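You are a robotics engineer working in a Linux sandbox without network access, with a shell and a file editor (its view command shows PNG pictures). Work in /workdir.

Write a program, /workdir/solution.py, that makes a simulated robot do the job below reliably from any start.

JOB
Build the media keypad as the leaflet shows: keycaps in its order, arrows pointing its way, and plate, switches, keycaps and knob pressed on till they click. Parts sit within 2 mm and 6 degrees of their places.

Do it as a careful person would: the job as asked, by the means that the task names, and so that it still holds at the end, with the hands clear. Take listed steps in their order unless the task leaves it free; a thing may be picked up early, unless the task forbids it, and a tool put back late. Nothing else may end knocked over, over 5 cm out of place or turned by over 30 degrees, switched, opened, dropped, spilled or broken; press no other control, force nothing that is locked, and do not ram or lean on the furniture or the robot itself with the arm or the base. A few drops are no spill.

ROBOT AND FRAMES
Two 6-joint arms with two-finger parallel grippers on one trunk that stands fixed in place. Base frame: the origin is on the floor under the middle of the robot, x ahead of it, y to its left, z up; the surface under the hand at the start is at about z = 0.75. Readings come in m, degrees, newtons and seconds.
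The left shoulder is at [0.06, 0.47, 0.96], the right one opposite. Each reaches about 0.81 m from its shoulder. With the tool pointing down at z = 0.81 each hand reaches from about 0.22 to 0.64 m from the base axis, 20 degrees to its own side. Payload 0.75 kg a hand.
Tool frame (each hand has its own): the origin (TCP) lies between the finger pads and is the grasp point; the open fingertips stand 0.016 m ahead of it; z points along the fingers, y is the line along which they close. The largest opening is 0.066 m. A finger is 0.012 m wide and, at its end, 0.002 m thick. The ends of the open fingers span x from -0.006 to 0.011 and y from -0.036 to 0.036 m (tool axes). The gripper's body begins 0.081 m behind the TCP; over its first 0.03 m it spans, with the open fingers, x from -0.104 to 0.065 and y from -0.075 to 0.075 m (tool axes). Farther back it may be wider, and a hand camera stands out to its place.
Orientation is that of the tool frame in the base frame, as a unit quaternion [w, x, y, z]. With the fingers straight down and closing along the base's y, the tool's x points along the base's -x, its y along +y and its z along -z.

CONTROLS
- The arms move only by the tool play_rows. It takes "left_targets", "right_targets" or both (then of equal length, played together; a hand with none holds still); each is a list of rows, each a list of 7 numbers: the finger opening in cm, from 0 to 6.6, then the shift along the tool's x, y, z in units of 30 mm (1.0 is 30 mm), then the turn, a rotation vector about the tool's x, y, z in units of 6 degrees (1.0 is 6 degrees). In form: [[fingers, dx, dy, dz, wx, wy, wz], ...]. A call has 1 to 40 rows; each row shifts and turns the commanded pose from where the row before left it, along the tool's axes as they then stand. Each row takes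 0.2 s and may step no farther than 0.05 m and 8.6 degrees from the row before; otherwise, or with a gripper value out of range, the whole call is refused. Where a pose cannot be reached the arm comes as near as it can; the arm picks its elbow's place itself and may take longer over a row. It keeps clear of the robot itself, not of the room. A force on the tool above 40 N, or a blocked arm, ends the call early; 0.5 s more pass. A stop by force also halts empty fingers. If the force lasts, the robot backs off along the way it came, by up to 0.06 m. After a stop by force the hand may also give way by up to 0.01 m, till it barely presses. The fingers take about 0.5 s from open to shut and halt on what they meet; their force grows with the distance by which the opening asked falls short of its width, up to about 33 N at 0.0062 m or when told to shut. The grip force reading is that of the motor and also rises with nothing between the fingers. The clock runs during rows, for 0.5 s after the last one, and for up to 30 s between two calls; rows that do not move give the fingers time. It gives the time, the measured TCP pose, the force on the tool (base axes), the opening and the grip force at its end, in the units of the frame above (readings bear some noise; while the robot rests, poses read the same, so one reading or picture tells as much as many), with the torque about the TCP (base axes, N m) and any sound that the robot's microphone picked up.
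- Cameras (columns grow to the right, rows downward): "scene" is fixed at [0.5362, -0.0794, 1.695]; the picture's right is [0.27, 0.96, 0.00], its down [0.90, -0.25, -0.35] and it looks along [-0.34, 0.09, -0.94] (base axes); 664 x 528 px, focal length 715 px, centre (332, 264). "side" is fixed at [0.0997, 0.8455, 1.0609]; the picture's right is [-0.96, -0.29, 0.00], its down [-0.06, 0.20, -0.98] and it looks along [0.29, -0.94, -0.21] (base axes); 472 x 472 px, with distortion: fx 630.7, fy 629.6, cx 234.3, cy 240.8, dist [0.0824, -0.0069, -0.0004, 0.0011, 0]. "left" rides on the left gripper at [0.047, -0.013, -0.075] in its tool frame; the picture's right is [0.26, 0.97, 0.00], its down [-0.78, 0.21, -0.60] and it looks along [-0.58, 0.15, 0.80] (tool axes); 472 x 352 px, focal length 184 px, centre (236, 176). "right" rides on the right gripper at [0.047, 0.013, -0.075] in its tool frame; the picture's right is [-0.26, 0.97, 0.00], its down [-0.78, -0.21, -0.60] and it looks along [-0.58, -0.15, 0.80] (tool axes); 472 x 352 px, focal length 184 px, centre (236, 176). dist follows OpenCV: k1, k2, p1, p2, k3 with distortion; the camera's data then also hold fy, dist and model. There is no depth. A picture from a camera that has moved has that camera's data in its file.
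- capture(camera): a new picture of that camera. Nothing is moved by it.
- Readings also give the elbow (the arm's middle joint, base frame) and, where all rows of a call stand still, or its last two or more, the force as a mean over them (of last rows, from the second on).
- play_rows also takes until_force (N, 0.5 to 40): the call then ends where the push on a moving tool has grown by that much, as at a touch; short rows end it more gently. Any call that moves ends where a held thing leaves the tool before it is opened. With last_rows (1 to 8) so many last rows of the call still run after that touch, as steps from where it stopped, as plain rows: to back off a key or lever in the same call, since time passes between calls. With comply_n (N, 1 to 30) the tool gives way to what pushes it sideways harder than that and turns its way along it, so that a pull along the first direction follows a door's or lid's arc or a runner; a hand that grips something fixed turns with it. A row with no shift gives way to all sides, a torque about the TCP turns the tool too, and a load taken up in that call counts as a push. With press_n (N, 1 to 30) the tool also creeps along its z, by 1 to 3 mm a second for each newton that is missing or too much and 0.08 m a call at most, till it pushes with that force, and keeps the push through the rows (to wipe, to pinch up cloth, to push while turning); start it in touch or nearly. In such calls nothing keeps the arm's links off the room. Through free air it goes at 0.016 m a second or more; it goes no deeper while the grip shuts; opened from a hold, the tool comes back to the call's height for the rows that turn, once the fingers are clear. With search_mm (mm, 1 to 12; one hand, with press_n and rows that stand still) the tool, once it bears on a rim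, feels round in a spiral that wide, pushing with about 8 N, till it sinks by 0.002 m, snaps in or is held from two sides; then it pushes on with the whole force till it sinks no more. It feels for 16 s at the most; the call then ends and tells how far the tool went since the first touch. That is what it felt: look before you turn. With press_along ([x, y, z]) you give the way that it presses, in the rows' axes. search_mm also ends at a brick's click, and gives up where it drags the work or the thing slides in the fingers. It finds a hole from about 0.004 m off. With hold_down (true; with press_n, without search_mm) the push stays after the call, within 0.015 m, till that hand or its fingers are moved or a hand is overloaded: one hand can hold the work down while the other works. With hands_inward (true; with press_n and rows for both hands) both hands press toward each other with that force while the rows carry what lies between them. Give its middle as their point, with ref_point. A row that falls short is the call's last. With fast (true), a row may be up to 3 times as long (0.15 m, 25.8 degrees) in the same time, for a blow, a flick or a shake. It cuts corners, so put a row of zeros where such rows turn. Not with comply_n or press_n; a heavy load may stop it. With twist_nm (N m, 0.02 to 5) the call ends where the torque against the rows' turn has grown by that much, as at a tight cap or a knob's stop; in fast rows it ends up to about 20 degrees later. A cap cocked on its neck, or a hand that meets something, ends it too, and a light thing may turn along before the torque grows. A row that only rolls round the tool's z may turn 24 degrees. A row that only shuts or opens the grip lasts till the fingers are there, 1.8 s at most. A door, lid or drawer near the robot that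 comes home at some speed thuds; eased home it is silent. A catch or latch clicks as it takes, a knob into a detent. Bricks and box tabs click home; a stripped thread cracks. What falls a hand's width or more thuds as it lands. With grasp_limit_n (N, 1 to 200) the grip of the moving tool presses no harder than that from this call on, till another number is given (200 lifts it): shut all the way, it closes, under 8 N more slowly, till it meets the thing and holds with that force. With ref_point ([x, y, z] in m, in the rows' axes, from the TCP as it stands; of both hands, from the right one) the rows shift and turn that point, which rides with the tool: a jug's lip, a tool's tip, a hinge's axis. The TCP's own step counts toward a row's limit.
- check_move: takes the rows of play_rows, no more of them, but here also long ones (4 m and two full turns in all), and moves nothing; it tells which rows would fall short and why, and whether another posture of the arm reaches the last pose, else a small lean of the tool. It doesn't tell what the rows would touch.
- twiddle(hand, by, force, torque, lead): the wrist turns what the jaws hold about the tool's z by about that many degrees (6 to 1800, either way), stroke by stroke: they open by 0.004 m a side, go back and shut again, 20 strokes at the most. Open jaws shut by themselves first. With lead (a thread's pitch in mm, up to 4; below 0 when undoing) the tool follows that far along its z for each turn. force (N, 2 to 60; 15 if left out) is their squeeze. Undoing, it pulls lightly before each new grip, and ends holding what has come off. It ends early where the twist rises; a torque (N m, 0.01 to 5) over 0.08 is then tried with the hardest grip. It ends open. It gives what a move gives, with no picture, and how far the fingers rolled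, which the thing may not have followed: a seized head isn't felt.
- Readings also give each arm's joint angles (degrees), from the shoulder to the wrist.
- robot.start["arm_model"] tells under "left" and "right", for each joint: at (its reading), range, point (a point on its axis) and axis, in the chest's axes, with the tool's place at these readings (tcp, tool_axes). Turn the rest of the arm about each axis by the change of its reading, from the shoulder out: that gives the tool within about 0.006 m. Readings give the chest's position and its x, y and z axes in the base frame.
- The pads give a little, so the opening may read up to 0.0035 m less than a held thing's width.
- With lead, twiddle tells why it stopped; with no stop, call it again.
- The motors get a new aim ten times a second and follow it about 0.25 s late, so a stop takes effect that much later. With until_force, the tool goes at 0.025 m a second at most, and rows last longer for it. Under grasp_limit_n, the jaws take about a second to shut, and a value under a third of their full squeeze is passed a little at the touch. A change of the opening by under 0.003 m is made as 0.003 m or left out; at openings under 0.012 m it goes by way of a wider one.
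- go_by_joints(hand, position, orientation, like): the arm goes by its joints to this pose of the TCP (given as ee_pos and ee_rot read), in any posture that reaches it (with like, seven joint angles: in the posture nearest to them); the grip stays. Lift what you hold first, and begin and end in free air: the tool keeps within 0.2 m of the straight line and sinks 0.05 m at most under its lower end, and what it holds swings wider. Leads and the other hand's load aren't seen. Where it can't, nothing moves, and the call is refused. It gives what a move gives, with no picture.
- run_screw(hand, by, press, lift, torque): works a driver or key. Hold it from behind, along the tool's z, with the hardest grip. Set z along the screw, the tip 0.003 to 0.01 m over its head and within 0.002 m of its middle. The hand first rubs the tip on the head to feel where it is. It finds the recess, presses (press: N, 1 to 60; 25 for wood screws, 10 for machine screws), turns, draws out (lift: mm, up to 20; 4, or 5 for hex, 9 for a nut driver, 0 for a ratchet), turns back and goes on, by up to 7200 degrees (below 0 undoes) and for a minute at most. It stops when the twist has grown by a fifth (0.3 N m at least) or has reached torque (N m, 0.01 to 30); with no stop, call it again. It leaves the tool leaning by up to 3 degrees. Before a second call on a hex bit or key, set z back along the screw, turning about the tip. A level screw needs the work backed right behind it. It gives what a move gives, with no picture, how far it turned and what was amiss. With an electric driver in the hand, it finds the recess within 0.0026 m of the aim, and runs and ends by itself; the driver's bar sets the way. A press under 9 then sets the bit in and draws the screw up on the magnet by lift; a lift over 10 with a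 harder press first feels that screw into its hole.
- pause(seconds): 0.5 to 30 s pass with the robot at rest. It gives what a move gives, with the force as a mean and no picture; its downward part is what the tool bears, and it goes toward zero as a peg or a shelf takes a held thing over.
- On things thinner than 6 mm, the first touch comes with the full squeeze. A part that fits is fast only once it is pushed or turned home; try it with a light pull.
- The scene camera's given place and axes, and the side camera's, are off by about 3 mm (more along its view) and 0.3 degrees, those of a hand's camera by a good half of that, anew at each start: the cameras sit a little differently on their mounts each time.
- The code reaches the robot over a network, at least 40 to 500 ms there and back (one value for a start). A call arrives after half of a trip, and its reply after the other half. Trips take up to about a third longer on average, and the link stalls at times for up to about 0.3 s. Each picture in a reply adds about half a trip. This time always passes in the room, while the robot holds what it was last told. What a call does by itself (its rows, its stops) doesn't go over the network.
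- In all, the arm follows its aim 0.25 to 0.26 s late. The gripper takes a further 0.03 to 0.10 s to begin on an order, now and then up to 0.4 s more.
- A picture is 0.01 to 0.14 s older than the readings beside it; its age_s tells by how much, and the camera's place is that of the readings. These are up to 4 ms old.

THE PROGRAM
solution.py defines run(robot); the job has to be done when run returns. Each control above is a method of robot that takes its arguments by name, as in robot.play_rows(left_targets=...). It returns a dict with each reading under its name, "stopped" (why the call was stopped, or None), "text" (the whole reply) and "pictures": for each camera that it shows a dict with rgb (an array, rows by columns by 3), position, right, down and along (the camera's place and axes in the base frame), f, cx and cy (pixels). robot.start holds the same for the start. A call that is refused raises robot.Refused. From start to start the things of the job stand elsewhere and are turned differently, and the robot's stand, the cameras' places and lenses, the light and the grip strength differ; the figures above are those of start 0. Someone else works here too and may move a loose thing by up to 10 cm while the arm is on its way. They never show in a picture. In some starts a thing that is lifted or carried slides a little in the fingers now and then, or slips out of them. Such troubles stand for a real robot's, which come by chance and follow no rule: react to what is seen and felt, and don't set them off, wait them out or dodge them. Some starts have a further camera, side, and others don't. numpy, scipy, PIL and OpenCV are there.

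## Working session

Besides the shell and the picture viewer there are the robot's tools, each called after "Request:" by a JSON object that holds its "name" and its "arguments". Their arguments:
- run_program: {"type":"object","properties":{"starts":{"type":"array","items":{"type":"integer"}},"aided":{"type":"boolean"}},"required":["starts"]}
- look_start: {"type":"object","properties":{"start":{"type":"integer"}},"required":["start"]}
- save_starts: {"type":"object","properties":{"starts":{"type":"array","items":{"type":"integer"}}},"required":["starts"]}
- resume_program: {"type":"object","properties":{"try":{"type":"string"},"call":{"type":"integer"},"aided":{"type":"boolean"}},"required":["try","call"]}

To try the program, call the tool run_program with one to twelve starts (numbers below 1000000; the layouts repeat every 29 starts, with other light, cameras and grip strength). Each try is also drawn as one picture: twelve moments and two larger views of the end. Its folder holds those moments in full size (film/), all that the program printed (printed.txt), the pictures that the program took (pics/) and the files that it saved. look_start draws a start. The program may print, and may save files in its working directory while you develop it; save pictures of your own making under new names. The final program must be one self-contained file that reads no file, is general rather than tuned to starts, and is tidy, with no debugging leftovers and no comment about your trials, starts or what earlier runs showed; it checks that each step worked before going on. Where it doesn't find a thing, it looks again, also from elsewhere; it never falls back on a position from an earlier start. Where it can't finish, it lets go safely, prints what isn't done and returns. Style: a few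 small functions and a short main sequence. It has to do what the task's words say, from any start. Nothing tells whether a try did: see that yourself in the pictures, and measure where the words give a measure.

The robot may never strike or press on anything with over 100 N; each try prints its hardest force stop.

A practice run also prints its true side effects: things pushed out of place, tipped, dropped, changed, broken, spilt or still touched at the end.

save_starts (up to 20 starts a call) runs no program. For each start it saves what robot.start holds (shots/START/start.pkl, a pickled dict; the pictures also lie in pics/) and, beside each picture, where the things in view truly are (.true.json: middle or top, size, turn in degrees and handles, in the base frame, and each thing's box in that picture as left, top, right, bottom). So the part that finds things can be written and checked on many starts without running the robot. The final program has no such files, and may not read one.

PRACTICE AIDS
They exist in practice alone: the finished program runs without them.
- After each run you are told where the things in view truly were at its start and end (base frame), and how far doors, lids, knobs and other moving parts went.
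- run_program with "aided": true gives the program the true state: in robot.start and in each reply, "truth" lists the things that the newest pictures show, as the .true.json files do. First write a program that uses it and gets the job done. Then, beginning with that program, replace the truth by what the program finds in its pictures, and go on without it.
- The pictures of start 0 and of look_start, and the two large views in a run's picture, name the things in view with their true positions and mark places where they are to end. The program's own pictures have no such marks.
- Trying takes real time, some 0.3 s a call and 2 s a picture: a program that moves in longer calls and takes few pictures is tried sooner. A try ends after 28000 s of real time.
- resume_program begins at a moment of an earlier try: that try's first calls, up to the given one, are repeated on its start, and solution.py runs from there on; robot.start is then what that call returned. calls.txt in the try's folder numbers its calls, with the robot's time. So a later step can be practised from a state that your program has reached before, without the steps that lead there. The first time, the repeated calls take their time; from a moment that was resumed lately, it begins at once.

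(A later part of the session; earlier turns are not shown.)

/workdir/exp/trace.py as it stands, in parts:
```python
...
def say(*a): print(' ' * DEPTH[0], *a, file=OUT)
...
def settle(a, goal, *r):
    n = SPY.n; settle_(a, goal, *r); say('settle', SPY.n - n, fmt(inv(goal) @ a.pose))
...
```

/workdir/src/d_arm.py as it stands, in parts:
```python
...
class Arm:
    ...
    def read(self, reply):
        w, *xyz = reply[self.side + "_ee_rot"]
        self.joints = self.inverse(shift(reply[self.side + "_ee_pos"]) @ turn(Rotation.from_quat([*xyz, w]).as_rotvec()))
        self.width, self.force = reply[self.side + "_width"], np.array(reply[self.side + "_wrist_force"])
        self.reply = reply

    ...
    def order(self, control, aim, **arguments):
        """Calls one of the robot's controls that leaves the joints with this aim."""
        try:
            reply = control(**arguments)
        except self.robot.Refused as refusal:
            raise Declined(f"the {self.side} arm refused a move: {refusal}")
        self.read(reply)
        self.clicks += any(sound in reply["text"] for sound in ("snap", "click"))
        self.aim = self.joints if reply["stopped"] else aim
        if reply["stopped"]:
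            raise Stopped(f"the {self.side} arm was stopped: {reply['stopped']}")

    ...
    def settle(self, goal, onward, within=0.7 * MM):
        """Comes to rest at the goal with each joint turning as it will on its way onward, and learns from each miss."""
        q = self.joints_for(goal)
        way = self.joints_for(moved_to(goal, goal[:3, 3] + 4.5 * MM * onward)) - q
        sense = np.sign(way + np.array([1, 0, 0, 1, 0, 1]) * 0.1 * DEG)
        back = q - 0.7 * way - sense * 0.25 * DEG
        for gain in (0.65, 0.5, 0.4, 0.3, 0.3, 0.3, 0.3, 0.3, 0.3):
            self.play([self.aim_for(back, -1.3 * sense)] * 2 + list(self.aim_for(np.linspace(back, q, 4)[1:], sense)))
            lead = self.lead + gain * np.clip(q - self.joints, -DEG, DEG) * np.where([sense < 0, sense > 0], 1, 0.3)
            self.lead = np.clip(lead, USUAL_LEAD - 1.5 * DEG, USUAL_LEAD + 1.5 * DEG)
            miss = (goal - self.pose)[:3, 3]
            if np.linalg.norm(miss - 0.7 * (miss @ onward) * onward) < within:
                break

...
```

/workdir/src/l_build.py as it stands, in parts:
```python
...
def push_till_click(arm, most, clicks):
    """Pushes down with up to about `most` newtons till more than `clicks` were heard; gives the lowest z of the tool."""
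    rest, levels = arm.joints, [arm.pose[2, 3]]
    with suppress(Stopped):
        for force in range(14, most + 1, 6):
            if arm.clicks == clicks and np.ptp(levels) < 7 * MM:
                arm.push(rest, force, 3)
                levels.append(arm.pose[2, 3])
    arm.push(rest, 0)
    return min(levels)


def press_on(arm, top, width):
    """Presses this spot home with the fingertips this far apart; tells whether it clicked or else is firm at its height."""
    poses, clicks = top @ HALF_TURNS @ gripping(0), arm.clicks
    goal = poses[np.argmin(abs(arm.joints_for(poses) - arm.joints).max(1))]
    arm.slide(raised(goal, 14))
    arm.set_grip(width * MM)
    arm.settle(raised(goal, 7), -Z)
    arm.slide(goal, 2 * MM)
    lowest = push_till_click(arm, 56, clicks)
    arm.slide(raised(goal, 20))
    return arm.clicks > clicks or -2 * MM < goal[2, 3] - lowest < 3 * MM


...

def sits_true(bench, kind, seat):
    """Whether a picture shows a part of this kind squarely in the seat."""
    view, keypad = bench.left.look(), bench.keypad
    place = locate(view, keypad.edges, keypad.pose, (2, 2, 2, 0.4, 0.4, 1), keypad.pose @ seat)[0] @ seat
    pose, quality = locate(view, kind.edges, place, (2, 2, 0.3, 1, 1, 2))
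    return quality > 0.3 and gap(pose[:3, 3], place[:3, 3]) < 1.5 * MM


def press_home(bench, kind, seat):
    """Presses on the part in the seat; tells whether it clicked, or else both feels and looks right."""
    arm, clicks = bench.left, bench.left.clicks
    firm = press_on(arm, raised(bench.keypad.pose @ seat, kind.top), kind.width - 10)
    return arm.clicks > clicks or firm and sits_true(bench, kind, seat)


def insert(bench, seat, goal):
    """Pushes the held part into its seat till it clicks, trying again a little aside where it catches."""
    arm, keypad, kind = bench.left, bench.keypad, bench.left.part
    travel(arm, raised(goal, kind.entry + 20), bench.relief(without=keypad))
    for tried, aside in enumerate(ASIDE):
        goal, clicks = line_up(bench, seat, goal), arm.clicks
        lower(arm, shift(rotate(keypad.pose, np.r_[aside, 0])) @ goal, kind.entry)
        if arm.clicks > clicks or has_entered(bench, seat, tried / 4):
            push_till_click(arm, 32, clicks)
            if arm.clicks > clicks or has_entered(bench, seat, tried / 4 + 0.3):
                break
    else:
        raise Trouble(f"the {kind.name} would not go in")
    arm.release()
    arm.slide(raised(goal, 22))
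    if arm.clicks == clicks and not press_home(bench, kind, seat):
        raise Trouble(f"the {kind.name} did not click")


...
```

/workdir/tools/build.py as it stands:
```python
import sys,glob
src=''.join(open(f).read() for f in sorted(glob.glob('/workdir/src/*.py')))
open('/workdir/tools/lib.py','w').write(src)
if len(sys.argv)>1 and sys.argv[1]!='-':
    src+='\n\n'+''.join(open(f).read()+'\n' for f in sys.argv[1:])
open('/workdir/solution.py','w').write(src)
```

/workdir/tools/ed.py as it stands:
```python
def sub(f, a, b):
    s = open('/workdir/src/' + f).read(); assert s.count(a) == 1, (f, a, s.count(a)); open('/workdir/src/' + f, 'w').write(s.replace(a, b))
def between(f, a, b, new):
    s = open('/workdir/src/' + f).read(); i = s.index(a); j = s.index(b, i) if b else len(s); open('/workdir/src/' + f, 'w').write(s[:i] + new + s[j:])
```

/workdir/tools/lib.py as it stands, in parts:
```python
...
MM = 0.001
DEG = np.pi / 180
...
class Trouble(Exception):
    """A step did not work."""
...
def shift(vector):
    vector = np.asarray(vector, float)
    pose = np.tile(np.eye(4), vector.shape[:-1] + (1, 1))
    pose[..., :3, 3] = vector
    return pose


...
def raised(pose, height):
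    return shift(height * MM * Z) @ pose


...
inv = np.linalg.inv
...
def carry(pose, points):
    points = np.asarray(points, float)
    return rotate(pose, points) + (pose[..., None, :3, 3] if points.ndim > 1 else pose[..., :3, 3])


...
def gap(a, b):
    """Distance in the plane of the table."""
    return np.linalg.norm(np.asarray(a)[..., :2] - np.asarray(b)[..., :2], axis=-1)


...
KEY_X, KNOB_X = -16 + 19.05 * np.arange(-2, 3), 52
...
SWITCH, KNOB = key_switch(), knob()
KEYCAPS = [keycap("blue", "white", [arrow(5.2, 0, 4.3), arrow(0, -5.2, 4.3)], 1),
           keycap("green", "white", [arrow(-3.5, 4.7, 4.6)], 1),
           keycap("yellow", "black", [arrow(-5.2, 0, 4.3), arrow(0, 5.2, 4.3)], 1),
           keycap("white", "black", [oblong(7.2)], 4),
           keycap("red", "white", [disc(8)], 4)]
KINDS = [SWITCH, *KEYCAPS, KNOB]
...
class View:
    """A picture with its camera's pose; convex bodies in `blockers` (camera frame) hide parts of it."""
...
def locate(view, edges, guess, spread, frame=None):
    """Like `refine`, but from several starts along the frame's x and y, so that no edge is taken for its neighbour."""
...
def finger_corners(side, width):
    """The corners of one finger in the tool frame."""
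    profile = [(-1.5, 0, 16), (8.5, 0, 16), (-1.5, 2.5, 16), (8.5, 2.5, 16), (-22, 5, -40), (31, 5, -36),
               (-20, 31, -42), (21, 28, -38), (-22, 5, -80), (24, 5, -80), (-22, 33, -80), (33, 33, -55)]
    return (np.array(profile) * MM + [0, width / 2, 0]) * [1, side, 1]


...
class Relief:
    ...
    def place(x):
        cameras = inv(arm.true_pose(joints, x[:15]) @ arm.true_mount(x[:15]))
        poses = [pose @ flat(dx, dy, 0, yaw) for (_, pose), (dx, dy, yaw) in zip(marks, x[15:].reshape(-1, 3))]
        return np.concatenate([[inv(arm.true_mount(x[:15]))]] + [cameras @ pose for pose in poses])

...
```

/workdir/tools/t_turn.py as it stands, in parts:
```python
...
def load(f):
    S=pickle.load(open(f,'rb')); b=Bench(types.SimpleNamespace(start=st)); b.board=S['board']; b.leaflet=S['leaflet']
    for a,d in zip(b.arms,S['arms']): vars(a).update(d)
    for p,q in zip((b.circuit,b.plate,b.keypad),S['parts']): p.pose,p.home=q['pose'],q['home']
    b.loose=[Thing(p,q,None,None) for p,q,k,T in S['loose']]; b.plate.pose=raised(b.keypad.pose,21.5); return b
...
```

Request:
{"name": "resume_program", "arguments": {"try": "090_start1000", "call": 3, "aided": true}}

```text
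start 1000: the program ran to its end; ended at 5 s after 1 calls; force stops 0; side effects: none; picture: runs/093_start1000/film.png
truly, at the start (base frame, m): keypad case middle [0.267, 0.228, 0.774], turned 89.0 degrees; keypad circuit board middle [0.385, 0.405, 0.779], turned -90.0 degrees; switch plate middle [0.295, 0.405, 0.771], turned -90.0 degrees; key switch middle [0.315, -0.035, 0.768], turned 6.0 degrees; key switch middle [0.422, 0.007, 0.768], turned -104.0 degrees; key switch middle [0.459, 0.072, 0.757], turned -99.0 degrees; key switch middle [0.343, -0.083, 0.768], turned -35.0 degrees; key switch middle [0.22, 0.01, 0.758], turned 115.0 degrees; keycap middle [0.286, -0.114, 0.754], turned -90.0 degrees; keycap middle [0.313, 0.02, 0.765], turned 168.0 degrees; keycap middle [0.244, -0.046, 0.765], turned -13.0 degrees; keycap middle [0.438, -0.063, 0.765], turned 152.0 degrees; keycap middle [0.379, -0.077, 0.765], turned 63.0 degrees; knurled knob middle [0.365, -0.009, 0.769], turned 141.0 degrees; project board middle [0.34, 0.21, 0.759], turned -90.0 degrees; leaflet middle [0.568, 0.21, 0.883], turned -90.0 degrees
truly, at the end (base frame, m): keypad case middle [0.267, 0.228, 0.774], turned 89.0 degrees; keypad circuit board middle [0.385, 0.405, 0.779], turned -90.0 degrees; switch plate middle [0.295, 0.405, 0.771], turned -90.0 degrees; key switch middle [0.315, -0.035, 0.768], turned 6.0 degrees; key switch middle [0.422, 0.007, 0.768], turned -104.0 degrees; key switch middle [0.459, 0.072, 0.757], turned -99.0 degrees; key switch middle [0.343, -0.083, 0.768], turned -35.0 degrees; key switch middle [0.22, 0.01, 0.758], turned 115.0 degrees; keycap middle [0.286, -0.114, 0.754], turned -90.0 degrees; keycap middle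 [0.313, 0.02, 0.765], turned 168.0 degrees; keycap middle [0.244, -0.046, 0.765], turned -13.0 degrees; keycap middle [0.438, -0.063, 0.765], turned 152.0 degrees; keycap middle [0.379, -0.077, 0.765], turned 63.0 degrees; knurled knob middle [0.365, -0.009, 0.769], turned 141.0 degrees; steel parts dish middle [0.38, 0.61, 0.771], turned 0.0 degrees; ruler middle [0.251, 0.696, 0.751], turned -90.0 degrees
time: 4.7 | left_ee_pos: [0.2405, 0.4703, 1.0005] | left_ee_rot: [0.002, 0.001, 1.0, 0.001] | left_wrist_force: [5.2, 0.6, 2.2] | left_wrist_torque: [-0.09, 0.11, -0.07] | left_width: 0.0659 | left_grasp_force: 0.1 | left_joint angles: [0.0, -33.7, 0.0, 131.8, -0.1, 81.8, -0.1] | left_elbow: [-0.0572, 0.47, 1.243] | right_ee_pos: [0.2412, -0.4686, 1.0018] | right_ee_rot: [0.002, 0.0, 1.0, 0.001] | right_wrist_force: [5.4, 2.6, 3.1] | right_wrist_torque: [0.01, 0.13, -0.14] | right_width: 0.0659 | right_grasp_force: 0.1 | right_joint angles: [0.3, -33.6, 0.0, 131.5, 0.1, 81.9, 0.2] | right_elbow: [-0.0571, -0.471, 1.2428] | chest position: [0.0003, -0.0, 0.96] | chest axes: [[1.0, -0.0001, 0.0], [0.0001, 1.0, 0.0], [0.0, 0.0, 1.0]]
{'name': 'keypad case', 'centre': [0.267, 0.228, 0.774], 'size': [0.16, 0.046, 0.026], 'yaw': 89.0, 'tilt': 0, 'foot_top_z': [0.761, 0.786]}
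{'name': 'keypad circuit board', 'centre': [0.385, 0.405, 0.779], 'size': [0.154, 0.04, 0.02], 'yaw': -90.0, 'tilt': 0, 'foot_top_z': [0.769, 0.789]}
{'name': 'key switch', 'centre': [0.315, -0.035, 0.768], 'size': [0.016, 0.016, 0.015], 'yaw': 6.0, 'tilt': 0, 'foot_top_z': [0.761, 0.776]}
{'name': 'key switch', 'centre': [0.422, 0.007, 0.768], 'size': [0.016, 0.016, 0.015], 'yaw': -104.0, 'tilt': 0, 'foot_top_z': [0.761, 0.776]}
{'name': 'key switch', 'centre': [0.459, 0.072, 0.757], 'size': [0.016, 0.016, 0.015], 'yaw': -99.0, 'tilt': 104, 'foot_top_z': [0.748, 0.767]}
{'name': 'key switch', 'centre': [0.343, -0.083, 0.768], 'size': [0.016, 0.016, 0.015], 'yaw': -35.0, 'tilt': 0, 'foot_top_z': [0.761, 0.776]}
{'name': 'key switch', 'centre': [0.22, 0.01, 0.758], 'size': [0.016, 0.016, 0.015], 'yaw': 115.0, 'tilt': 73, 'foot_top_z': [0.749, 0.768]}
{'name': 'keycap', 'centre': [0.286, -0.114, 0.754], 'size': [0.018, 0.018, 0.009], 'yaw': -90.0, 'tilt': 180, 'foot_top_z': [0.75, 0.759]}
{'name': 'keycap', 'centre': [0.313, 0.02, 0.765], 'size': [0.018, 0.018, 0.009], 'yaw': 168.0, 'tilt': 0, 'foot_top_z': [0.761, 0.77]}
{'name': 'keycap', 'centre': [0.244, -0.046, 0.765], 'size': [0.018, 0.018, 0.009], 'yaw': -13.0, 'tilt': 0, 'foot_top_z': [0.761, 0.77]}
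{'name': 'keycap', 'centre': [0.438, -0.063, 0.765], 'size': [0.018, 0.018, 0.009], 'yaw': 152.0, 'tilt': 0, 'foot_top_z': [0.761, 0.77]}
{'name': 'keycap', 'centre': [0.379, -0.077, 0.765], 'size': [0.018, 0.018, 0.009], 'yaw': 63.0, 'tilt': 0, 'foot_top_z': [0.761, 0.77]}
```

```bash
cd /workdir && cat > solution.py <<'EOF'
import numpy as np
def run(robot):
    print(" | ".join(l for l in robot.start["text"].split("\n") if not l.startswith(("right_", "chest", "left_elbow"))))
    r = robot.capture(camera="left")
    for t in r.get("truth") or []:
        if t["name"] in ("keycap", "switch plate") and t["centre"][0] < 0.485 and t["centre"][1] > 0.2: print(t)
EOF
grep -n -B3 -A3 "snap, snap" runs/085_start456/out.txt | cut -c1-140
```

```text
582-   < has_entered True
583-   push 14 [-0.1 0.3 0.3 0.0 -0.0 0.0] F [ 5.2 -5.2 12.5]
584-   push 20 [-0.1 -0.1 0.4 0.3 -0.0 0.0] F [-4.6  5.2 17.2]
585:   !! 745 ['heard: snap, snap'] None [-1.4, 0.5, 19.9]
586-   push 26 [0.3 -0.3 1.5 0.1 0.0 -0.0] F [-1.4  0.5 19.9]
587-   push 0 [-0.0 -1.3 1.4 0.4 -0.1 -0.0] F [-2.2  2.4 -2. ]
588- > fit_small #748 t1258  green keycap -35.050
```

Request:
{"name": "resume_program", "arguments": {"try": "092_start1012", "call": 777, "aided": true}}

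```text
start 1012: the program ran to its end; ended at 1142 s after 1 calls; force stops 0; side effects: kp cap white is still touched; picture: runs/094_start1012/film.png
truly, at the start (base frame, m): keypad case middle [0.477, 0.254, 0.774], turned 175.0 degrees; keypad circuit board middle [0.535, 0.405, 0.779], turned -90.0 degrees; switch plate middle [0.445, 0.405, 0.771], turned -90.0 degrees; key switch middle [0.531, -0.047, 0.768], turned 80.0 degrees; key switch middle [0.542, 0.084, 0.768], turned 123.0 degrees; key switch middle [0.523, -0.114, 0.757], turned 145.0 degrees; key switch middle [0.503, 0.114, 0.768], turned -52.0 degrees; key switch middle [0.483, 0.154, 0.768], turned -178.0 degrees; keycap middle [0.399, 0.004, 0.765], turned -127.0 degrees; keycap middle [0.521, 0.041, 0.765], turned 29.0 degrees; keycap middle [0.422, 0.167, 0.765], turned 74.0 degrees; keycap middle [0.623, -0.032, 0.754], turned 96.0 degrees; keycap middle [0.59, 0.092, 0.765], turned 25.0 degrees; knurled knob middle [0.465, -0.044, 0.769], turned 178.0 degrees; project board middle [0.49, 0.21, 0.759], turned -90.0 degrees; leaflet middle [0.718, 0.21, 0.883], turned -90.0 degrees
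truly, at the end (base frame, m): keypad case middle [0.475, 0.257, 0.774], turned 176.0 degrees; keypad circuit board middle [0.476, 0.257, 0.79], turned 176.0 degrees; switch plate middle [0.475, 0.257, 0.784], turned 176.0 degrees; key switch middle [0.472, 0.257, 0.789], turned 176.0 degrees; key switch middle [0.491, 0.256, 0.789], turned 176.0 degrees; key switch middle [0.529, 0.253, 0.789], turned -3.0 degrees; key switch middle [0.51, 0.254, 0.789], turned 85.0 degrees; key switch middle [0.453, 0.258, 0.789], turned 86.0 degrees; keycap middle [0.529, 0.253, 0.797], turned 175.0 degrees; keycap middle [0.51, 0.254, 0.797], turned 177.0 degrees; keycap middle [0.491, 0.256, 0.797], turned 176.0 degrees; keycap middle [0.475, 0.256, 0.804], turned -94.0 degrees; keycap middle [0.59, 0.092, 0.765], turned 25.0 degrees; knurled knob middle [0.465, -0.044, 0.769], turned 178.0 degrees; project board middle [0.49, 0.21, 0.759], turned -90.0 degrees; leaflet middle [0.718, 0.21, 0.883], turned -90.0 degrees
time: 1142.0 | left_ee_pos: [0.479, 0.2557, 0.8144] | left_ee_rot: [-0.048, 0.046, 0.998, -0.012] | left_wrist_force: [-1.8, 1.7, 18.9] | left_wrist_torque: [0.17, 0.07, -0.22] | left_width: 0.0168 | left_grasp_force: 32.8 | left_joint angles: [25.6, 36.8, 0.0, 83.5, 3.8, 64.3, 18.6] | left joints allow a turn about the tool's z of: [190.0, -150.0]
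{'name': 'switch plate', 'centre': [0.475, 0.257, 0.784], 'size': [0.16, 0.046, 0.005], 'yaw': 176.0, 'tilt': 0, 'foot_top_z': [0.782, 0.787]}
{'name': 'keycap', 'centre': [0.475, 0.256, 0.804], 'size': [0.018, 0.018, 0.009], 'yaw': -94.0, 'tilt': 9, 'foot_top_z': [0.798, 0.81]}
```

Request:
{"name": "resume_program", "arguments": {"try": "092_start1012", "call": 776, "aided": true}}

```text
start 1012: the program ran to its end; ended at 1140 s after 1 calls; force stops 0; side effects: kp cap white is still touched; picture: runs/095_start1012/film.png
truly, at the start (base frame, m): keypad case middle [0.477, 0.254, 0.774], turned 175.0 degrees; keypad circuit board middle [0.535, 0.405, 0.779], turned -90.0 degrees; switch plate middle [0.445, 0.405, 0.771], turned -90.0 degrees; key switch middle [0.531, -0.047, 0.768], turned 80.0 degrees; key switch middle [0.542, 0.084, 0.768], turned 123.0 degrees; key switch middle [0.523, -0.114, 0.757], turned 145.0 degrees; key switch middle [0.503, 0.114, 0.768], turned -52.0 degrees; key switch middle [0.483, 0.154, 0.768], turned -178.0 degrees; keycap middle [0.399, 0.004, 0.765], turned -127.0 degrees; keycap middle [0.521, 0.041, 0.765], turned 29.0 degrees; keycap middle [0.422, 0.167, 0.765], turned 74.0 degrees; keycap middle [0.623, -0.032, 0.754], turned 96.0 degrees; keycap middle [0.59, 0.092, 0.765], turned 25.0 degrees; knurled knob middle [0.465, -0.044, 0.769], turned 178.0 degrees; project board middle [0.49, 0.21, 0.759], turned -90.0 degrees; leaflet middle [0.718, 0.21, 0.883], turned -90.0 degrees
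truly, at the end (base frame, m): keypad case middle [0.475, 0.257, 0.774], turned 176.0 degrees; keypad circuit board middle [0.476, 0.257, 0.79], turned 176.0 degrees; switch plate middle [0.475, 0.257, 0.784], turned 176.0 degrees; key switch middle [0.472, 0.257, 0.789], turned 176.0 degrees; key switch middle [0.491, 0.256, 0.789], turned 176.0 degrees; key switch middle [0.529, 0.253, 0.789], turned -3.0 degrees; key switch middle [0.51, 0.254, 0.789], turned 85.0 degrees; key switch middle [0.453, 0.258, 0.789], turned 86.0 degrees; keycap middle [0.529, 0.253, 0.797], turned 175.0 degrees; keycap middle [0.51, 0.254, 0.797], turned 177.0 degrees; keycap middle [0.491, 0.256, 0.797], turned 176.0 degrees; keycap middle [0.475, 0.257, 0.804], turned -94.0 degrees; keycap middle [0.59, 0.092, 0.765], turned 25.0 degrees; knurled knob middle [0.465, -0.044, 0.769], turned 178.0 degrees; project board middle [0.49, 0.21, 0.759], turned -90.0 degrees; leaflet middle [0.718, 0.21, 0.883], turned -90.0 degrees
time: 1140.1 | left_ee_pos: [0.4789, 0.2559, 0.8146] | left_ee_rot: [-0.049, 0.046, 0.998, -0.011] | left_wrist_force: [-0.2, -2.5, 12.5] | left_wrist_torque: [0.06, 0.15, 0.04] | left_width: 0.0168 | left_grasp_force: 32.8 | left_joint angles: [25.6, 36.8, 0.0, 83.5, 3.7, 64.5, 18.6] | left joints allow a turn about the tool's z of: [190.0, -150.0]
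{'name': 'switch plate', 'centre': [0.475, 0.257, 0.784], 'size': [0.16, 0.046, 0.005], 'yaw': 176.0, 'tilt': 0, 'foot_top_z': [0.782, 0.787]}
{'name': 'keycap', 'centre': [0.475, 0.257, 0.804], 'size': [0.018, 0.018, 0.009], 'yaw': -94.0, 'tilt': 9, 'foot_top_z': [0.798, 0.81]}
```

Request:
{"name": "resume_program", "arguments": {"try": "092_start1012", "call": 768, "aided": true}}

```text
start 1012: the program ran to its end; ended at 1127 s after 1 calls; force stops 0; side effects: kp cap white is still touched; picture: runs/096_start1012/film.png
truly, at the start (base frame, m): keypad case middle [0.477, 0.254, 0.774], turned 175.0 degrees; keypad circuit board middle [0.535, 0.405, 0.779], turned -90.0 degrees; switch plate middle [0.445, 0.405, 0.771], turned -90.0 degrees; key switch middle [0.531, -0.047, 0.768], turned 80.0 degrees; key switch middle [0.542, 0.084, 0.768], turned 123.0 degrees; key switch middle [0.523, -0.114, 0.757], turned 145.0 degrees; key switch middle [0.503, 0.114, 0.768], turned -52.0 degrees; key switch middle [0.483, 0.154, 0.768], turned -178.0 degrees; keycap middle [0.399, 0.004, 0.765], turned -127.0 degrees; keycap middle [0.521, 0.041, 0.765], turned 29.0 degrees; keycap middle [0.422, 0.167, 0.765], turned 74.0 degrees; keycap middle [0.623, -0.032, 0.754], turned 96.0 degrees; keycap middle [0.59, 0.092, 0.765], turned 25.0 degrees; knurled knob middle [0.465, -0.044, 0.769], turned 178.0 degrees; project board middle [0.49, 0.21, 0.759], turned -90.0 degrees; leaflet middle [0.718, 0.21, 0.883], turned -90.0 degrees
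truly, at the end (base frame, m): keypad case middle [0.475, 0.256, 0.774], turned 176.0 degrees; keypad circuit board middle [0.475, 0.257, 0.79], turned 176.0 degrees; switch plate middle [0.475, 0.256, 0.784], turned 176.0 degrees; key switch middle [0.472, 0.257, 0.789], turned 176.0 degrees; key switch middle [0.491, 0.256, 0.789], turned 176.0 degrees; key switch middle [0.529, 0.253, 0.789], turned -4.0 degrees; key switch middle [0.51, 0.254, 0.789], turned 85.0 degrees; key switch middle [0.453, 0.258, 0.789], turned 86.0 degrees; keycap middle [0.529, 0.253, 0.797], turned 175.0 degrees; keycap middle [0.51, 0.254, 0.797], turned 177.0 degrees; keycap middle [0.491, 0.255, 0.797], turned 176.0 degrees; keycap middle [0.472, 0.257, 0.799], turned -94.0 degrees; keycap middle [0.59, 0.092, 0.765], turned 25.0 degrees; knurled knob middle [0.465, -0.044, 0.769], turned 178.0 degrees; project board middle [0.49, 0.21, 0.759], turned -90.0 degrees; leaflet middle [0.718, 0.21, 0.883], turned -90.0 degrees
time: 1126.6 | left_ee_pos: [0.4757, 0.2562, 0.8087] | left_ee_rot: [-0.055, 0.046, 0.997, -0.009] | left_wrist_force: [-5.6, -1.2, 10.8] | left_wrist_torque: [0.07, 0.21, 0.09] | left_width: 0.0168 | left_grasp_force: 32.8 | left_joint angles: [25.7, 37.4, 0.0, 83.8, 3.9, 64.4, 18.6] | left joints allow a turn about the tool's z of: [190.0, -150.0] | heard: snap
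{'name': 'switch plate', 'centre': [0.475, 0.256, 0.784], 'size': [0.16, 0.046, 0.005], 'yaw': 176.0, 'tilt': 0, 'foot_top_z': [0.782, 0.787]}
{'name': 'keycap', 'centre': [0.472, 0.257, 0.799], 'size': [0.018, 0.018, 0.009], 'yaw': -94.0, 'tilt': 8, 'foot_top_z': [0.793, 0.805]}
```

Request:
{"name": "resume_program", "arguments": {"try": "092_start1012", "call": 772, "aided": true}}

```text
start 1012: the program ran to its end; ended at 1134 s after 1 calls; force stops 0; side effects: kp cap white is still touched; picture: runs/097_start1012/film.png
truly, at the start (base frame, m): keypad case middle [0.477, 0.254, 0.774], turned 175.0 degrees; keypad circuit board middle [0.535, 0.405, 0.779], turned -90.0 degrees; switch plate middle [0.445, 0.405, 0.771], turned -90.0 degrees; key switch middle [0.531, -0.047, 0.768], turned 80.0 degrees; key switch middle [0.542, 0.084, 0.768], turned 123.0 degrees; key switch middle [0.523, -0.114, 0.757], turned 145.0 degrees; key switch middle [0.503, 0.114, 0.768], turned -52.0 degrees; key switch middle [0.483, 0.154, 0.768], turned -178.0 degrees; keycap middle [0.399, 0.004, 0.765], turned -127.0 degrees; keycap middle [0.521, 0.041, 0.765], turned 29.0 degrees; keycap middle [0.422, 0.167, 0.765], turned 74.0 degrees; keycap middle [0.623, -0.032, 0.754], turned 96.0 degrees; keycap middle [0.59, 0.092, 0.765], turned 25.0 degrees; knurled knob middle [0.465, -0.044, 0.769], turned 178.0 degrees; project board middle [0.49, 0.21, 0.759], turned -90.0 degrees; leaflet middle [0.718, 0.21, 0.883], turned -90.0 degrees
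truly, at the end (base frame, m): keypad case middle [0.475, 0.257, 0.774], turned 176.0 degrees; keypad circuit board middle [0.475, 0.257, 0.79], turned 176.0 degrees; switch plate middle [0.475, 0.257, 0.784], turned 176.0 degrees; key switch middle [0.472, 0.257, 0.789], turned 176.0 degrees; key switch middle [0.491, 0.256, 0.789], turned 176.0 degrees; key switch middle [0.529, 0.253, 0.789], turned -4.0 degrees; key switch middle [0.51, 0.254, 0.789], turned 85.0 degrees; key switch middle [0.453, 0.258, 0.789], turned 86.0 degrees; keycap middle [0.529, 0.253, 0.797], turned 175.0 degrees; keycap middle [0.51, 0.254, 0.797], turned 177.0 degrees; keycap middle [0.491, 0.256, 0.797], turned 176.0 degrees; keycap middle [0.472, 0.257, 0.799], turned -94.0 degrees; keycap middle [0.59, 0.092, 0.765], turned 25.0 degrees; knurled knob middle [0.465, -0.044, 0.769], turned 178.0 degrees; project board middle [0.49, 0.21, 0.759], turned -90.0 degrees; leaflet middle [0.718, 0.21, 0.883], turned -90.0 degrees
time: 1133.3 | left_ee_pos: [0.4778, 0.2561, 0.8141] | left_ee_rot: [-0.05, 0.045, 0.998, -0.011] | left_wrist_force: [-4.9, -0.6, 13.0] | left_wrist_torque: [-0.1, -0.18, -0.01] | left_width: 0.0168 | left_grasp_force: 32.8 | left_joint angles: [25.6, 36.8, 0.0, 83.6, 3.8, 64.5, 18.7] | left joints allow a turn about the tool's z of: [190.0, -150.0]
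{'name': 'switch plate', 'centre': [0.475, 0.257, 0.784], 'size': [0.16, 0.046, 0.005], 'yaw': 176.0, 'tilt': 0, 'foot_top_z': [0.782, 0.787]}
{'name': 'keycap', 'centre': [0.474, 0.257, 0.804], 'size': [0.018, 0.018, 0.009], 'yaw': -94.0, 'tilt': 9, 'foot_top_z': [0.798, 0.81]}
```

```bash
cd /workdir && cp bak/solution_090.py solution.py && cat runs/08[1-9]*/out.txt | grep -o "settle [0-9]*" | sort | uniq -c; cat runs/08[1-9]*/out.txt | grep "settle 9" | awk '{gsub(/\[/,""); print $3,$4,$5}' | sort -k3 -n | head -70 | tr '\n' ';'; echo; cat tools/t_nc2.py; grep -n -B4 -A1 CHECK runs/089_start466/out.txt | head -24
```

```text
    828 settle 1
    743 settle 2
    425 settle 3
    192 settle 4
    136 settle 5
     77 settle 6
     44 settle 7
     29 settle 8
    104 settle 9
0.2 1.3 -5.9;1.2 -2.6 -3.5;1.0 1.4 -2.7;1.9 -0.0 -2.2;-0.5 1.9 -2.1;0.9 0.8 -2.0;-1.9 1.2 -1.9;0.4 -0.4 -1.8;0.4 0.5 -1.8;1.2 0.3 -1.7;-0.8 -1.0 -1.5;0.7 -0.6 -1.5;0.9 1.1 -1.5;1.6 -0.6 -1.5;-0.2 1.1 -1.4;-0.7 -2.4 -1.4;-0.9 0.9 -1.4;0.4 0.4 -1.3;1.1 2.5 -1.2;-0.0 -0.0 -1.1;-0.6 0.3 -1.1;-2.2 -0.2 -1.1;-0.2 -0.2 -1.0;-0.2 0.6 -1.0;0.4 0.1 -1.0;1.0 0.9 -1.0;-0.9 0.4 -0.9;0.0 -0.4 -0.9;0.1 -0.4 -0.9;0.1 1.0 -0.9;-0.0 -0.7 -0.7;-1.6 -0.4 -0.7;0.4 -0.5 -0.7;0.6 0.0 -0.7;-0.2 0.7 -0.6;0.2 0.9 -0.6;-0.0 0.3 -0.5;-0.0 0.8 -0.5;-0.2 1.1 -0.5;-0.9 1.5 -0.5;-1.6 -0.8 -0.5;0.0 -0.1 -0.5;0.3 0.2 -0.5;0.3 0.9 -0.5;-0.6 -0.4 -0.4;1.6 0.7 -0.4;-1.5 0.7 -0.3;0.4 0.3 -0.3;-0.7 0.7 -0.2;-1.4 1.9 -0.2;0.4 -0.2 -0.2;0.4 0.9 -0.2;0.7 0.4 -0.2;-0.8 -0.7 -0.1;-1.0 -0.1 -0.1;-1.9 0.1 -0.1;0.1 0.0 -0.1;0.5 0.5 -0.1;0.6 0.6 -0.1;-0.4 0.8 -0.0;-0.8 -0.3 -0.0;-0.8 -0.3 -0.0;0.0 -0.9 0.0;0.2 -1.2 -0.0;0.5 1.5 0.0;-0.3 -0.0 0.1;-0.5 0.5 0.1;-0.6 -0.5 0.1;-0.8 1.0 0.1;0.2 -0.8 0.1;
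import glob,re,sys
tot=0
for d in sorted(sum([glob.glob('/workdir/runs/'+a+'*') for a in sys.argv[1:]],[])):
    try: L=open(d+'/out.txt').read().split('\n')
    except: continue
    for i,l in enumerate(L):
        if '> insert' in l:
            dep=len(l)-len(l.lstrip()); j=i+1
            while j<len(L) and len(L[j])-len(L[j].lstrip())>dep: j+=1
            blk=L[i:j]; tot+=1
            name=[x for x in L[:i] if '> fit_small' in x][-1].split('  ')[-1]
            click=[k for k,x in enumerate(blk) if 'heard' in x]
            po=[k for k,x in enumerate(blk) if '> press_on' in x]
            if po or not click:
                seen=[x.strip()[5:] for x in blk if 'seen' in x]
                print(d[14:],name,'click' if click else 'NOCLICK','press_on' if po else '',[x.strip() for x in blk if '< press_on' in x or 'TROUBLE' in x][:1],seen[-1] if seen else '',sum('> lower' in x for x in blk))
print(tot)
162-  > sits_true #272 t383  switch
163-   sits_true pic35 q0.58 [0.6 0.2 -1.4 0.0 -0.0 -0.0]
164-   sits_true pic35 q0.51 [0.2 0.0 0.0 -0.1 0.4 0.2]
165-  < sits_true True
166:  CHECK switch True
167- > fit_small #273 t383  switch -35.050
--
239-  > sits_true #357 t489  switch
240-   sits_true pic50 q0.76 [-0.3 -0.3 1.5 0.2 -0.0 0.1]
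241-   sits_true pic50 q0.69 [0.2 0.0 0.0 -0.2 -0.4 -0.4]
242-  < sits_true True
243:  CHECK switch True
244- > fit_small #358 t489  switch -16.000
--
301-  > sits_true #429 t592  switch
302-   sits_true pic60 q0.70 [0.4 0.2 -0.4 0.0 -0.1 -0.0]
303-   sits_true pic60 q0.59 [-0.2 0.0 0.0 -0.1 0.4 0.4]
304-  < sits_true True
305:  CHECK switch True
306- > fit_small #430 t592  switch 3.050
--
349-  > sits_true #482 t661  switch
350-   sits_true pic69 q0.72 [0.1 0.0 -0.6 0.1 0.1 0.0]
351-   sits_true pic69 q0.68 [-0.1 0.1 -0.0 0.1 -0.2 -0.2]
```

```bash
cd /workdir && python3 tools/build.py - >/dev/null; cp bak/solution_090.py solution.py; cat > tools/t_empty.py <<'EOF'
import sys,glob,pickle
from multiprocessing import Pool
from lib import *
ORDER=[(SWITCH,x) for x in KEY_X]+list(zip(KEYCAPS+[KNOB],[*KEY_X,KNOB_X]))
def one(d):
    P=pickle.load(open(d+'/pics.pkl','rb')); out=[]
    for tag,pic,pose,tool,width,truth,fits,side in P:
        if tag!='sits_true' or len(fits)<2: continue
        keypad=fits[0][2]; seat=inv(keypad)@fits[1][1]; x,z=seat[0,3]/MM,seat[2,3]/MM
        i=[k for k,(kind,xx) in enumerate(ORDER) if abs(xx-x)<1 and abs(kind.seat-z)<1][0]
        view=View(pic,pose,[carry(inv(pose)@tool,finger_corners(s,width)) for s in (-1,1)])
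        for j,name in ((i,'full'),(i+1,'empty')):
            if j>10 or (j==5 and name=='empty'): continue
            kind,xx=ORDER[j]; place=keypad@shift(np.array([xx,0,kind.seat])*MM)
            p,q=locate(view,kind.edges,place,(2,2,0.3,1,1,2)); out.append((name,kind.name,q,gap(p[:3,3],place[:3,3])/MM))
    return out
R=sum(Pool(6).map(one,sorted(sum([glob.glob('/workdir/runs/'+a+'*') for a in sys.argv[1:]],[]))),[])
for name in ('full','empty'):
    for kind in KINDS:
        r=np.array([(q,g) for n,k,q,g in R if n==name and k==kind.name])
        if len(r): print(name,kind.name,len(r),'accepted',((r[:,0]>0.3)&(r[:,1]<1.5)).sum(),'q',np.percentile(r[:,0],[0,25,50,75,100]).round(2),'gap',np.percentile(r[:,1],[0,50,100]).round(1))
EOF
cd tools && python3 t_empty.py 089_
```

```text
full switch 60 accepted 60 q [0.38 0.57 0.62 0.66 0.74] gap [0.  0.1 1. ]
full blue keycap 12 accepted 12 q [0.54 0.6  0.64 0.69 0.75] gap [0.1 0.5 0.8]
full green keycap 12 accepted 12 q [0.39 0.65 0.66 0.68 0.72] gap [0.1 0.3 0.6]
full yellow keycap 12 accepted 12 q [0.45 0.67 0.69 0.71 0.75] gap [0.1 0.2 0.3]
full white keycap 12 accepted 12 q [0.4  0.57 0.59 0.62 0.67] gap [0.1 0.2 0.3]
full red keycap 12 accepted 12 q [0.56 0.6  0.62 0.64 0.69] gap [0.  0.3 0.5]
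full knob 12 accepted 12 q [0.46 0.52 0.53 0.56 0.62] gap [0.  0.4 0.8]
empty switch 48 accepted 4 q [0.   0.   0.   0.41 0.46] gap [0.  0.  1.8]
empty green keycap 12 accepted 1 q [0.   0.33 0.35 0.42 0.48] gap [0.  2.4 4.1]
empty yellow keycap 12 accepted 4 q [0.22 0.31 0.38 0.4  0.51] gap [1.  2.6 3.8]
empty white keycap 12 accepted 0 q [0.   0.27 0.31 0.33 0.42] gap [0.  3.6 4.5]
empty red keycap 12 accepted 4 q [0.   0.25 0.29 0.38 0.4 ] gap [0.  1.2 5.2]
empty knob 12 accepted 0 q [0.   0.15 0.18 0.21 0.24] gap [0.  1.9 2.7]
```

```bash
cd /workdir/tools && python3 - <<'EOF'
from ed import *
sub('d_arm.py','''        self.clicks += any(sound in reply["text"] for sound in ("snap", "click"))
''','''        sounds = reply["text"].partition("heard")[2]
        self.clicks += ("snap" in sounds or "click" in sounds) - ("pop" in sounds)      # a part pops as it comes off again
''')
sub('d_arm.py','''        back = q - 0.7 * way - sense * 0.25 * DEG
''','''        back, clicks = q - 0.7 * way - sense * 0.25 * DEG, self.clicks
''')
sub('d_arm.py','''            if np.linalg.norm(miss - 0.7 * (miss @ onward) * onward) < within:
''','''            if self.clicks > clicks or np.linalg.norm(miss - 0.7 * (miss @ onward) * onward) < within:
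''')
sub('l_build.py','''            if arm.clicks == clicks and np.ptp(levels) < 7 * MM:''','''            if arm.clicks <= clicks and np.ptp(levels) < 7 * MM:''')
sub('l_build.py','''def press_on(arm, top, width):
    """Presses this spot home with the fingertips this far apart; tells whether it clicked or else is firm at its height."""''',
'''def press_on(arm, top, width, force=56):
    """Presses on this spot with the fingertips this far apart; tells whether it clicked or else is firm at its height."""''')
sub('l_build.py','push_till_click(arm, 56, clicks)','push_till_click(arm, force, clicks)')
sub('l_build.py','''def sits_true(bench, kind, seat):
    """Whether a picture shows a part of this kind squarely in the seat."""''','''def sits_true(bench, kind, seat, share):
    """Whether a picture shows this share of the edges of such a part, squarely in the seat."""''')
sub('l_build.py','''    return quality > 0.3 and gap(pose[:3, 3], place[:3, 3]) < 1.5 * MM''','''    return quality > share and gap(pose[:3, 3], place[:3, 3]) < 1.5 * MM''')
sub('l_build.py','''def press_home(bench, kind, seat):
    """Presses on the part in the seat; tells whether it clicked, or else both feels and looks right."""
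    arm, clicks = bench.left, bench.left.clicks
    firm = press_on(arm, raised(bench.keypad.pose @ seat, kind.top), kind.width - 10)
    return arm.clicks > clicks or firm and sits_true(bench, kind, seat)
''','''def press_home(bench, kind, seat):
    """Presses on the part in the seat; tells whether it clicked, or else both feels and looks right."""
    arm, clicks = bench.left, bench.left.clicks
    firm = press_on(arm, raised(bench.keypad.pose @ seat, kind.top), kind.width - 10)
    return arm.clicks > clicks or firm and sits_true(bench, kind, seat, 0.3)


def has_stayed(bench, kind, seat):
    """Whether a part that clicked is still in its seat: plainly to be seen there, or else to be felt."""
    top = raised(bench.keypad.pose @ seat, kind.top)
    return sits_true(bench, kind, seat, 0.5) or press_on(bench.left, top, kind.width - 10, 14)
''')
sub('l_build.py','''    if arm.clicks == clicks and not press_home(bench, kind, seat):
        raise Trouble(f"the {kind.name} did not click")''','''    if not (arm.clicks > clicks and has_stayed(bench, kind, seat) or press_home(bench, kind, seat)):
        raise Trouble(f"the {kind.name} is not fast in its seat")''')
EOF
cd /workdir && grep -n "clicks" src/*.py | cut -c1-150; cat > exp/e41.py <<'EOF'
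has_stayed_ = has_stayed
def has_stayed(bench, kind, seat):
    seen = sits_true(bench, kind, seat, 0.5)
    felt = press_on(bench.left, raised(bench.keypad.pose @ seat, kind.top), kind.width - 10, 14)
    say('STAYED', kind.name, seen, felt)
    return seen or felt
push_till_click_ = push_till_click
def push_till_click(arm, most, clicks):
    low = push_till_click_(arm, most, clicks); f = sys._getframe(1)
    if f.f_code.co_name == 'press_on': say('LEVEL', most, '%.1f' % ((f.f_locals['goal'][2, 3] - low) / MM))
    return low
# a false click, once a run, for one kind of part: the hand lets go above the seat
FAKE = dict(done=False)
lower_ = lower
def lower(arm, goal, entry):
    import os
    s = int(os.getcwd().split('start')[-1])
    if not FAKE['done'] and arm.part is KINDS[s % 7]:
        FAKE['done'] = True; say('FAKE CLICK', arm.part.name)
        arm.settle(raised(goal @ shift([0, (0, 4, 9)[s % 3] * MM, 0]), entry + 2), -Z); arm.clicks += 1
        return entry
    return lower_(arm, goal, entry)
EOF
python3 tools/build.py exp/trace.py exp/e41.py && python3 -c "import ast;ast.parse(open('solution.py').read())"
```

```text
src/a_base.py:5:set down and taken anew till they stand upright. The left hand fits each part and pushes till it clicks.
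src/d_arm.py:39:        self.aim, self.grip, self.clicks = self.joints.copy(), self.width, 0
src/d_arm.py:110:        self.clicks += ("snap" in sounds or "click" in sounds) - ("pop" in sounds)      # a part pops as it comes off again
src/d_arm.py:151:        back, clicks = q - 0.7 * way - sense * 0.25 * DEG, self.clicks
src/d_arm.py:157:            if self.clicks > clicks or np.linalg.norm(miss - 0.7 * (miss @ onward) * onward) < within:
src/l_build.py:212:def push_till_click(arm, most, clicks):
src/l_build.py:213:    """Pushes down with up to about `most` newtons till more than `clicks` were heard; gives the lowest z of the tool."""
src/l_build.py:217:            if arm.clicks <= clicks and np.ptp(levels) < 7 * MM:
src/l_build.py:226:    poses, clicks = top @ HALF_TURNS @ gripping(0), arm.clicks
src/l_build.py:232:    lowest = push_till_click(arm, force, clicks)
src/l_build.py:234:    return arm.clicks > clicks or -2 * MM < goal[2, 3] - lowest < 3 * MM
src/l_build.py:249:    if not arm.clicks:
src/l_build.py:303:    arm, clicks = bench.left, bench.left.clicks
src/l_build.py:305:    return arm.clicks > clicks or firm and sits_true(bench, kind, seat, 0.3)
src/l_build.py:315:    """Pushes the held part into its seat till it clicks, trying again a little aside where it catches."""
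src/l_build.py:319:        goal, clicks = line_up(bench, seat, goal), arm.clicks
src/l_build.py:321:        if arm.clicks > clicks or has_entered(bench, seat, tried / 4):
src/l_build.py:322:            push_till_click(arm, 32, clicks)
src/l_build.py:323:            if arm.clicks > clicks or has_entered(bench, seat, tried / 4 + 0.3):
src/l_build.py:329:    if not (arm.clicks > clicks and has_stayed(bench, kind, seat) or press_home(bench, kind, seat)):
```

```bash
cd /workdir && ls && cat exp/e41.py && wc -l solution.py src/* && md5sum solution.py bak/solution_090.py
```

```text
bak
exp
pics
runs
shots
solution.py
src
start0
tmp
tools
has_stayed_ = has_stayed
def has_stayed(bench, kind, seat):
    seen = sits_true(bench, kind, seat, 0.5)
    felt = press_on(bench.left, raised(bench.keypad.pose @ seat, kind.top), kind.width - 10, 14)
    say('STAYED', kind.name, seen, felt)
    return seen or felt
push_till_click_ = push_till_click
def push_till_click(arm, most, clicks):
    low = push_till_click_(arm, most, clicks); f = sys._getframe(1)
    if f.f_code.co_name == 'press_on': say('LEVEL', most, '%.1f' % ((f.f_locals['goal'][2, 3] - low) / MM))
    return low
# a false click, once a run, for one kind of part: the hand lets go above the seat
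FAKE = dict(done=False)
lower_ = lower
def lower(arm, goal, entry):
    import os
    s = int(os.getcwd().split('start')[-1])
    if not FAKE['done'] and arm.part is KINDS[s % 7]:
        FAKE['done'] = True; say('FAKE CLICK', arm.part.name)
        arm.settle(raised(goal @ shift([0, (0, 4, 9)[s % 3] * MM, 0]), entry + 2), -Z); arm.clicks += 1
        return entry
    return lower_(arm, goal, entry)
  2012 solution.py
   130 src/a_base.py
   173 src/b_shapes.py
   136 src/c_view.py
   189 src/d_arm.py
    74 src/e_room.py
    89 src/f_bench.py
    34 src/g_cal.py
   152 src/h_parts.py
   188 src/i_bench.py
   132 src/j_plan.py
   174 src/k_handle.py
   409 src/l_build.py
  3892 total
b8ab622a863289362c563736102331e5  solution.py
4d5bbb425dc0dc37134273b52afa14ee  bak/solution_090.py
```

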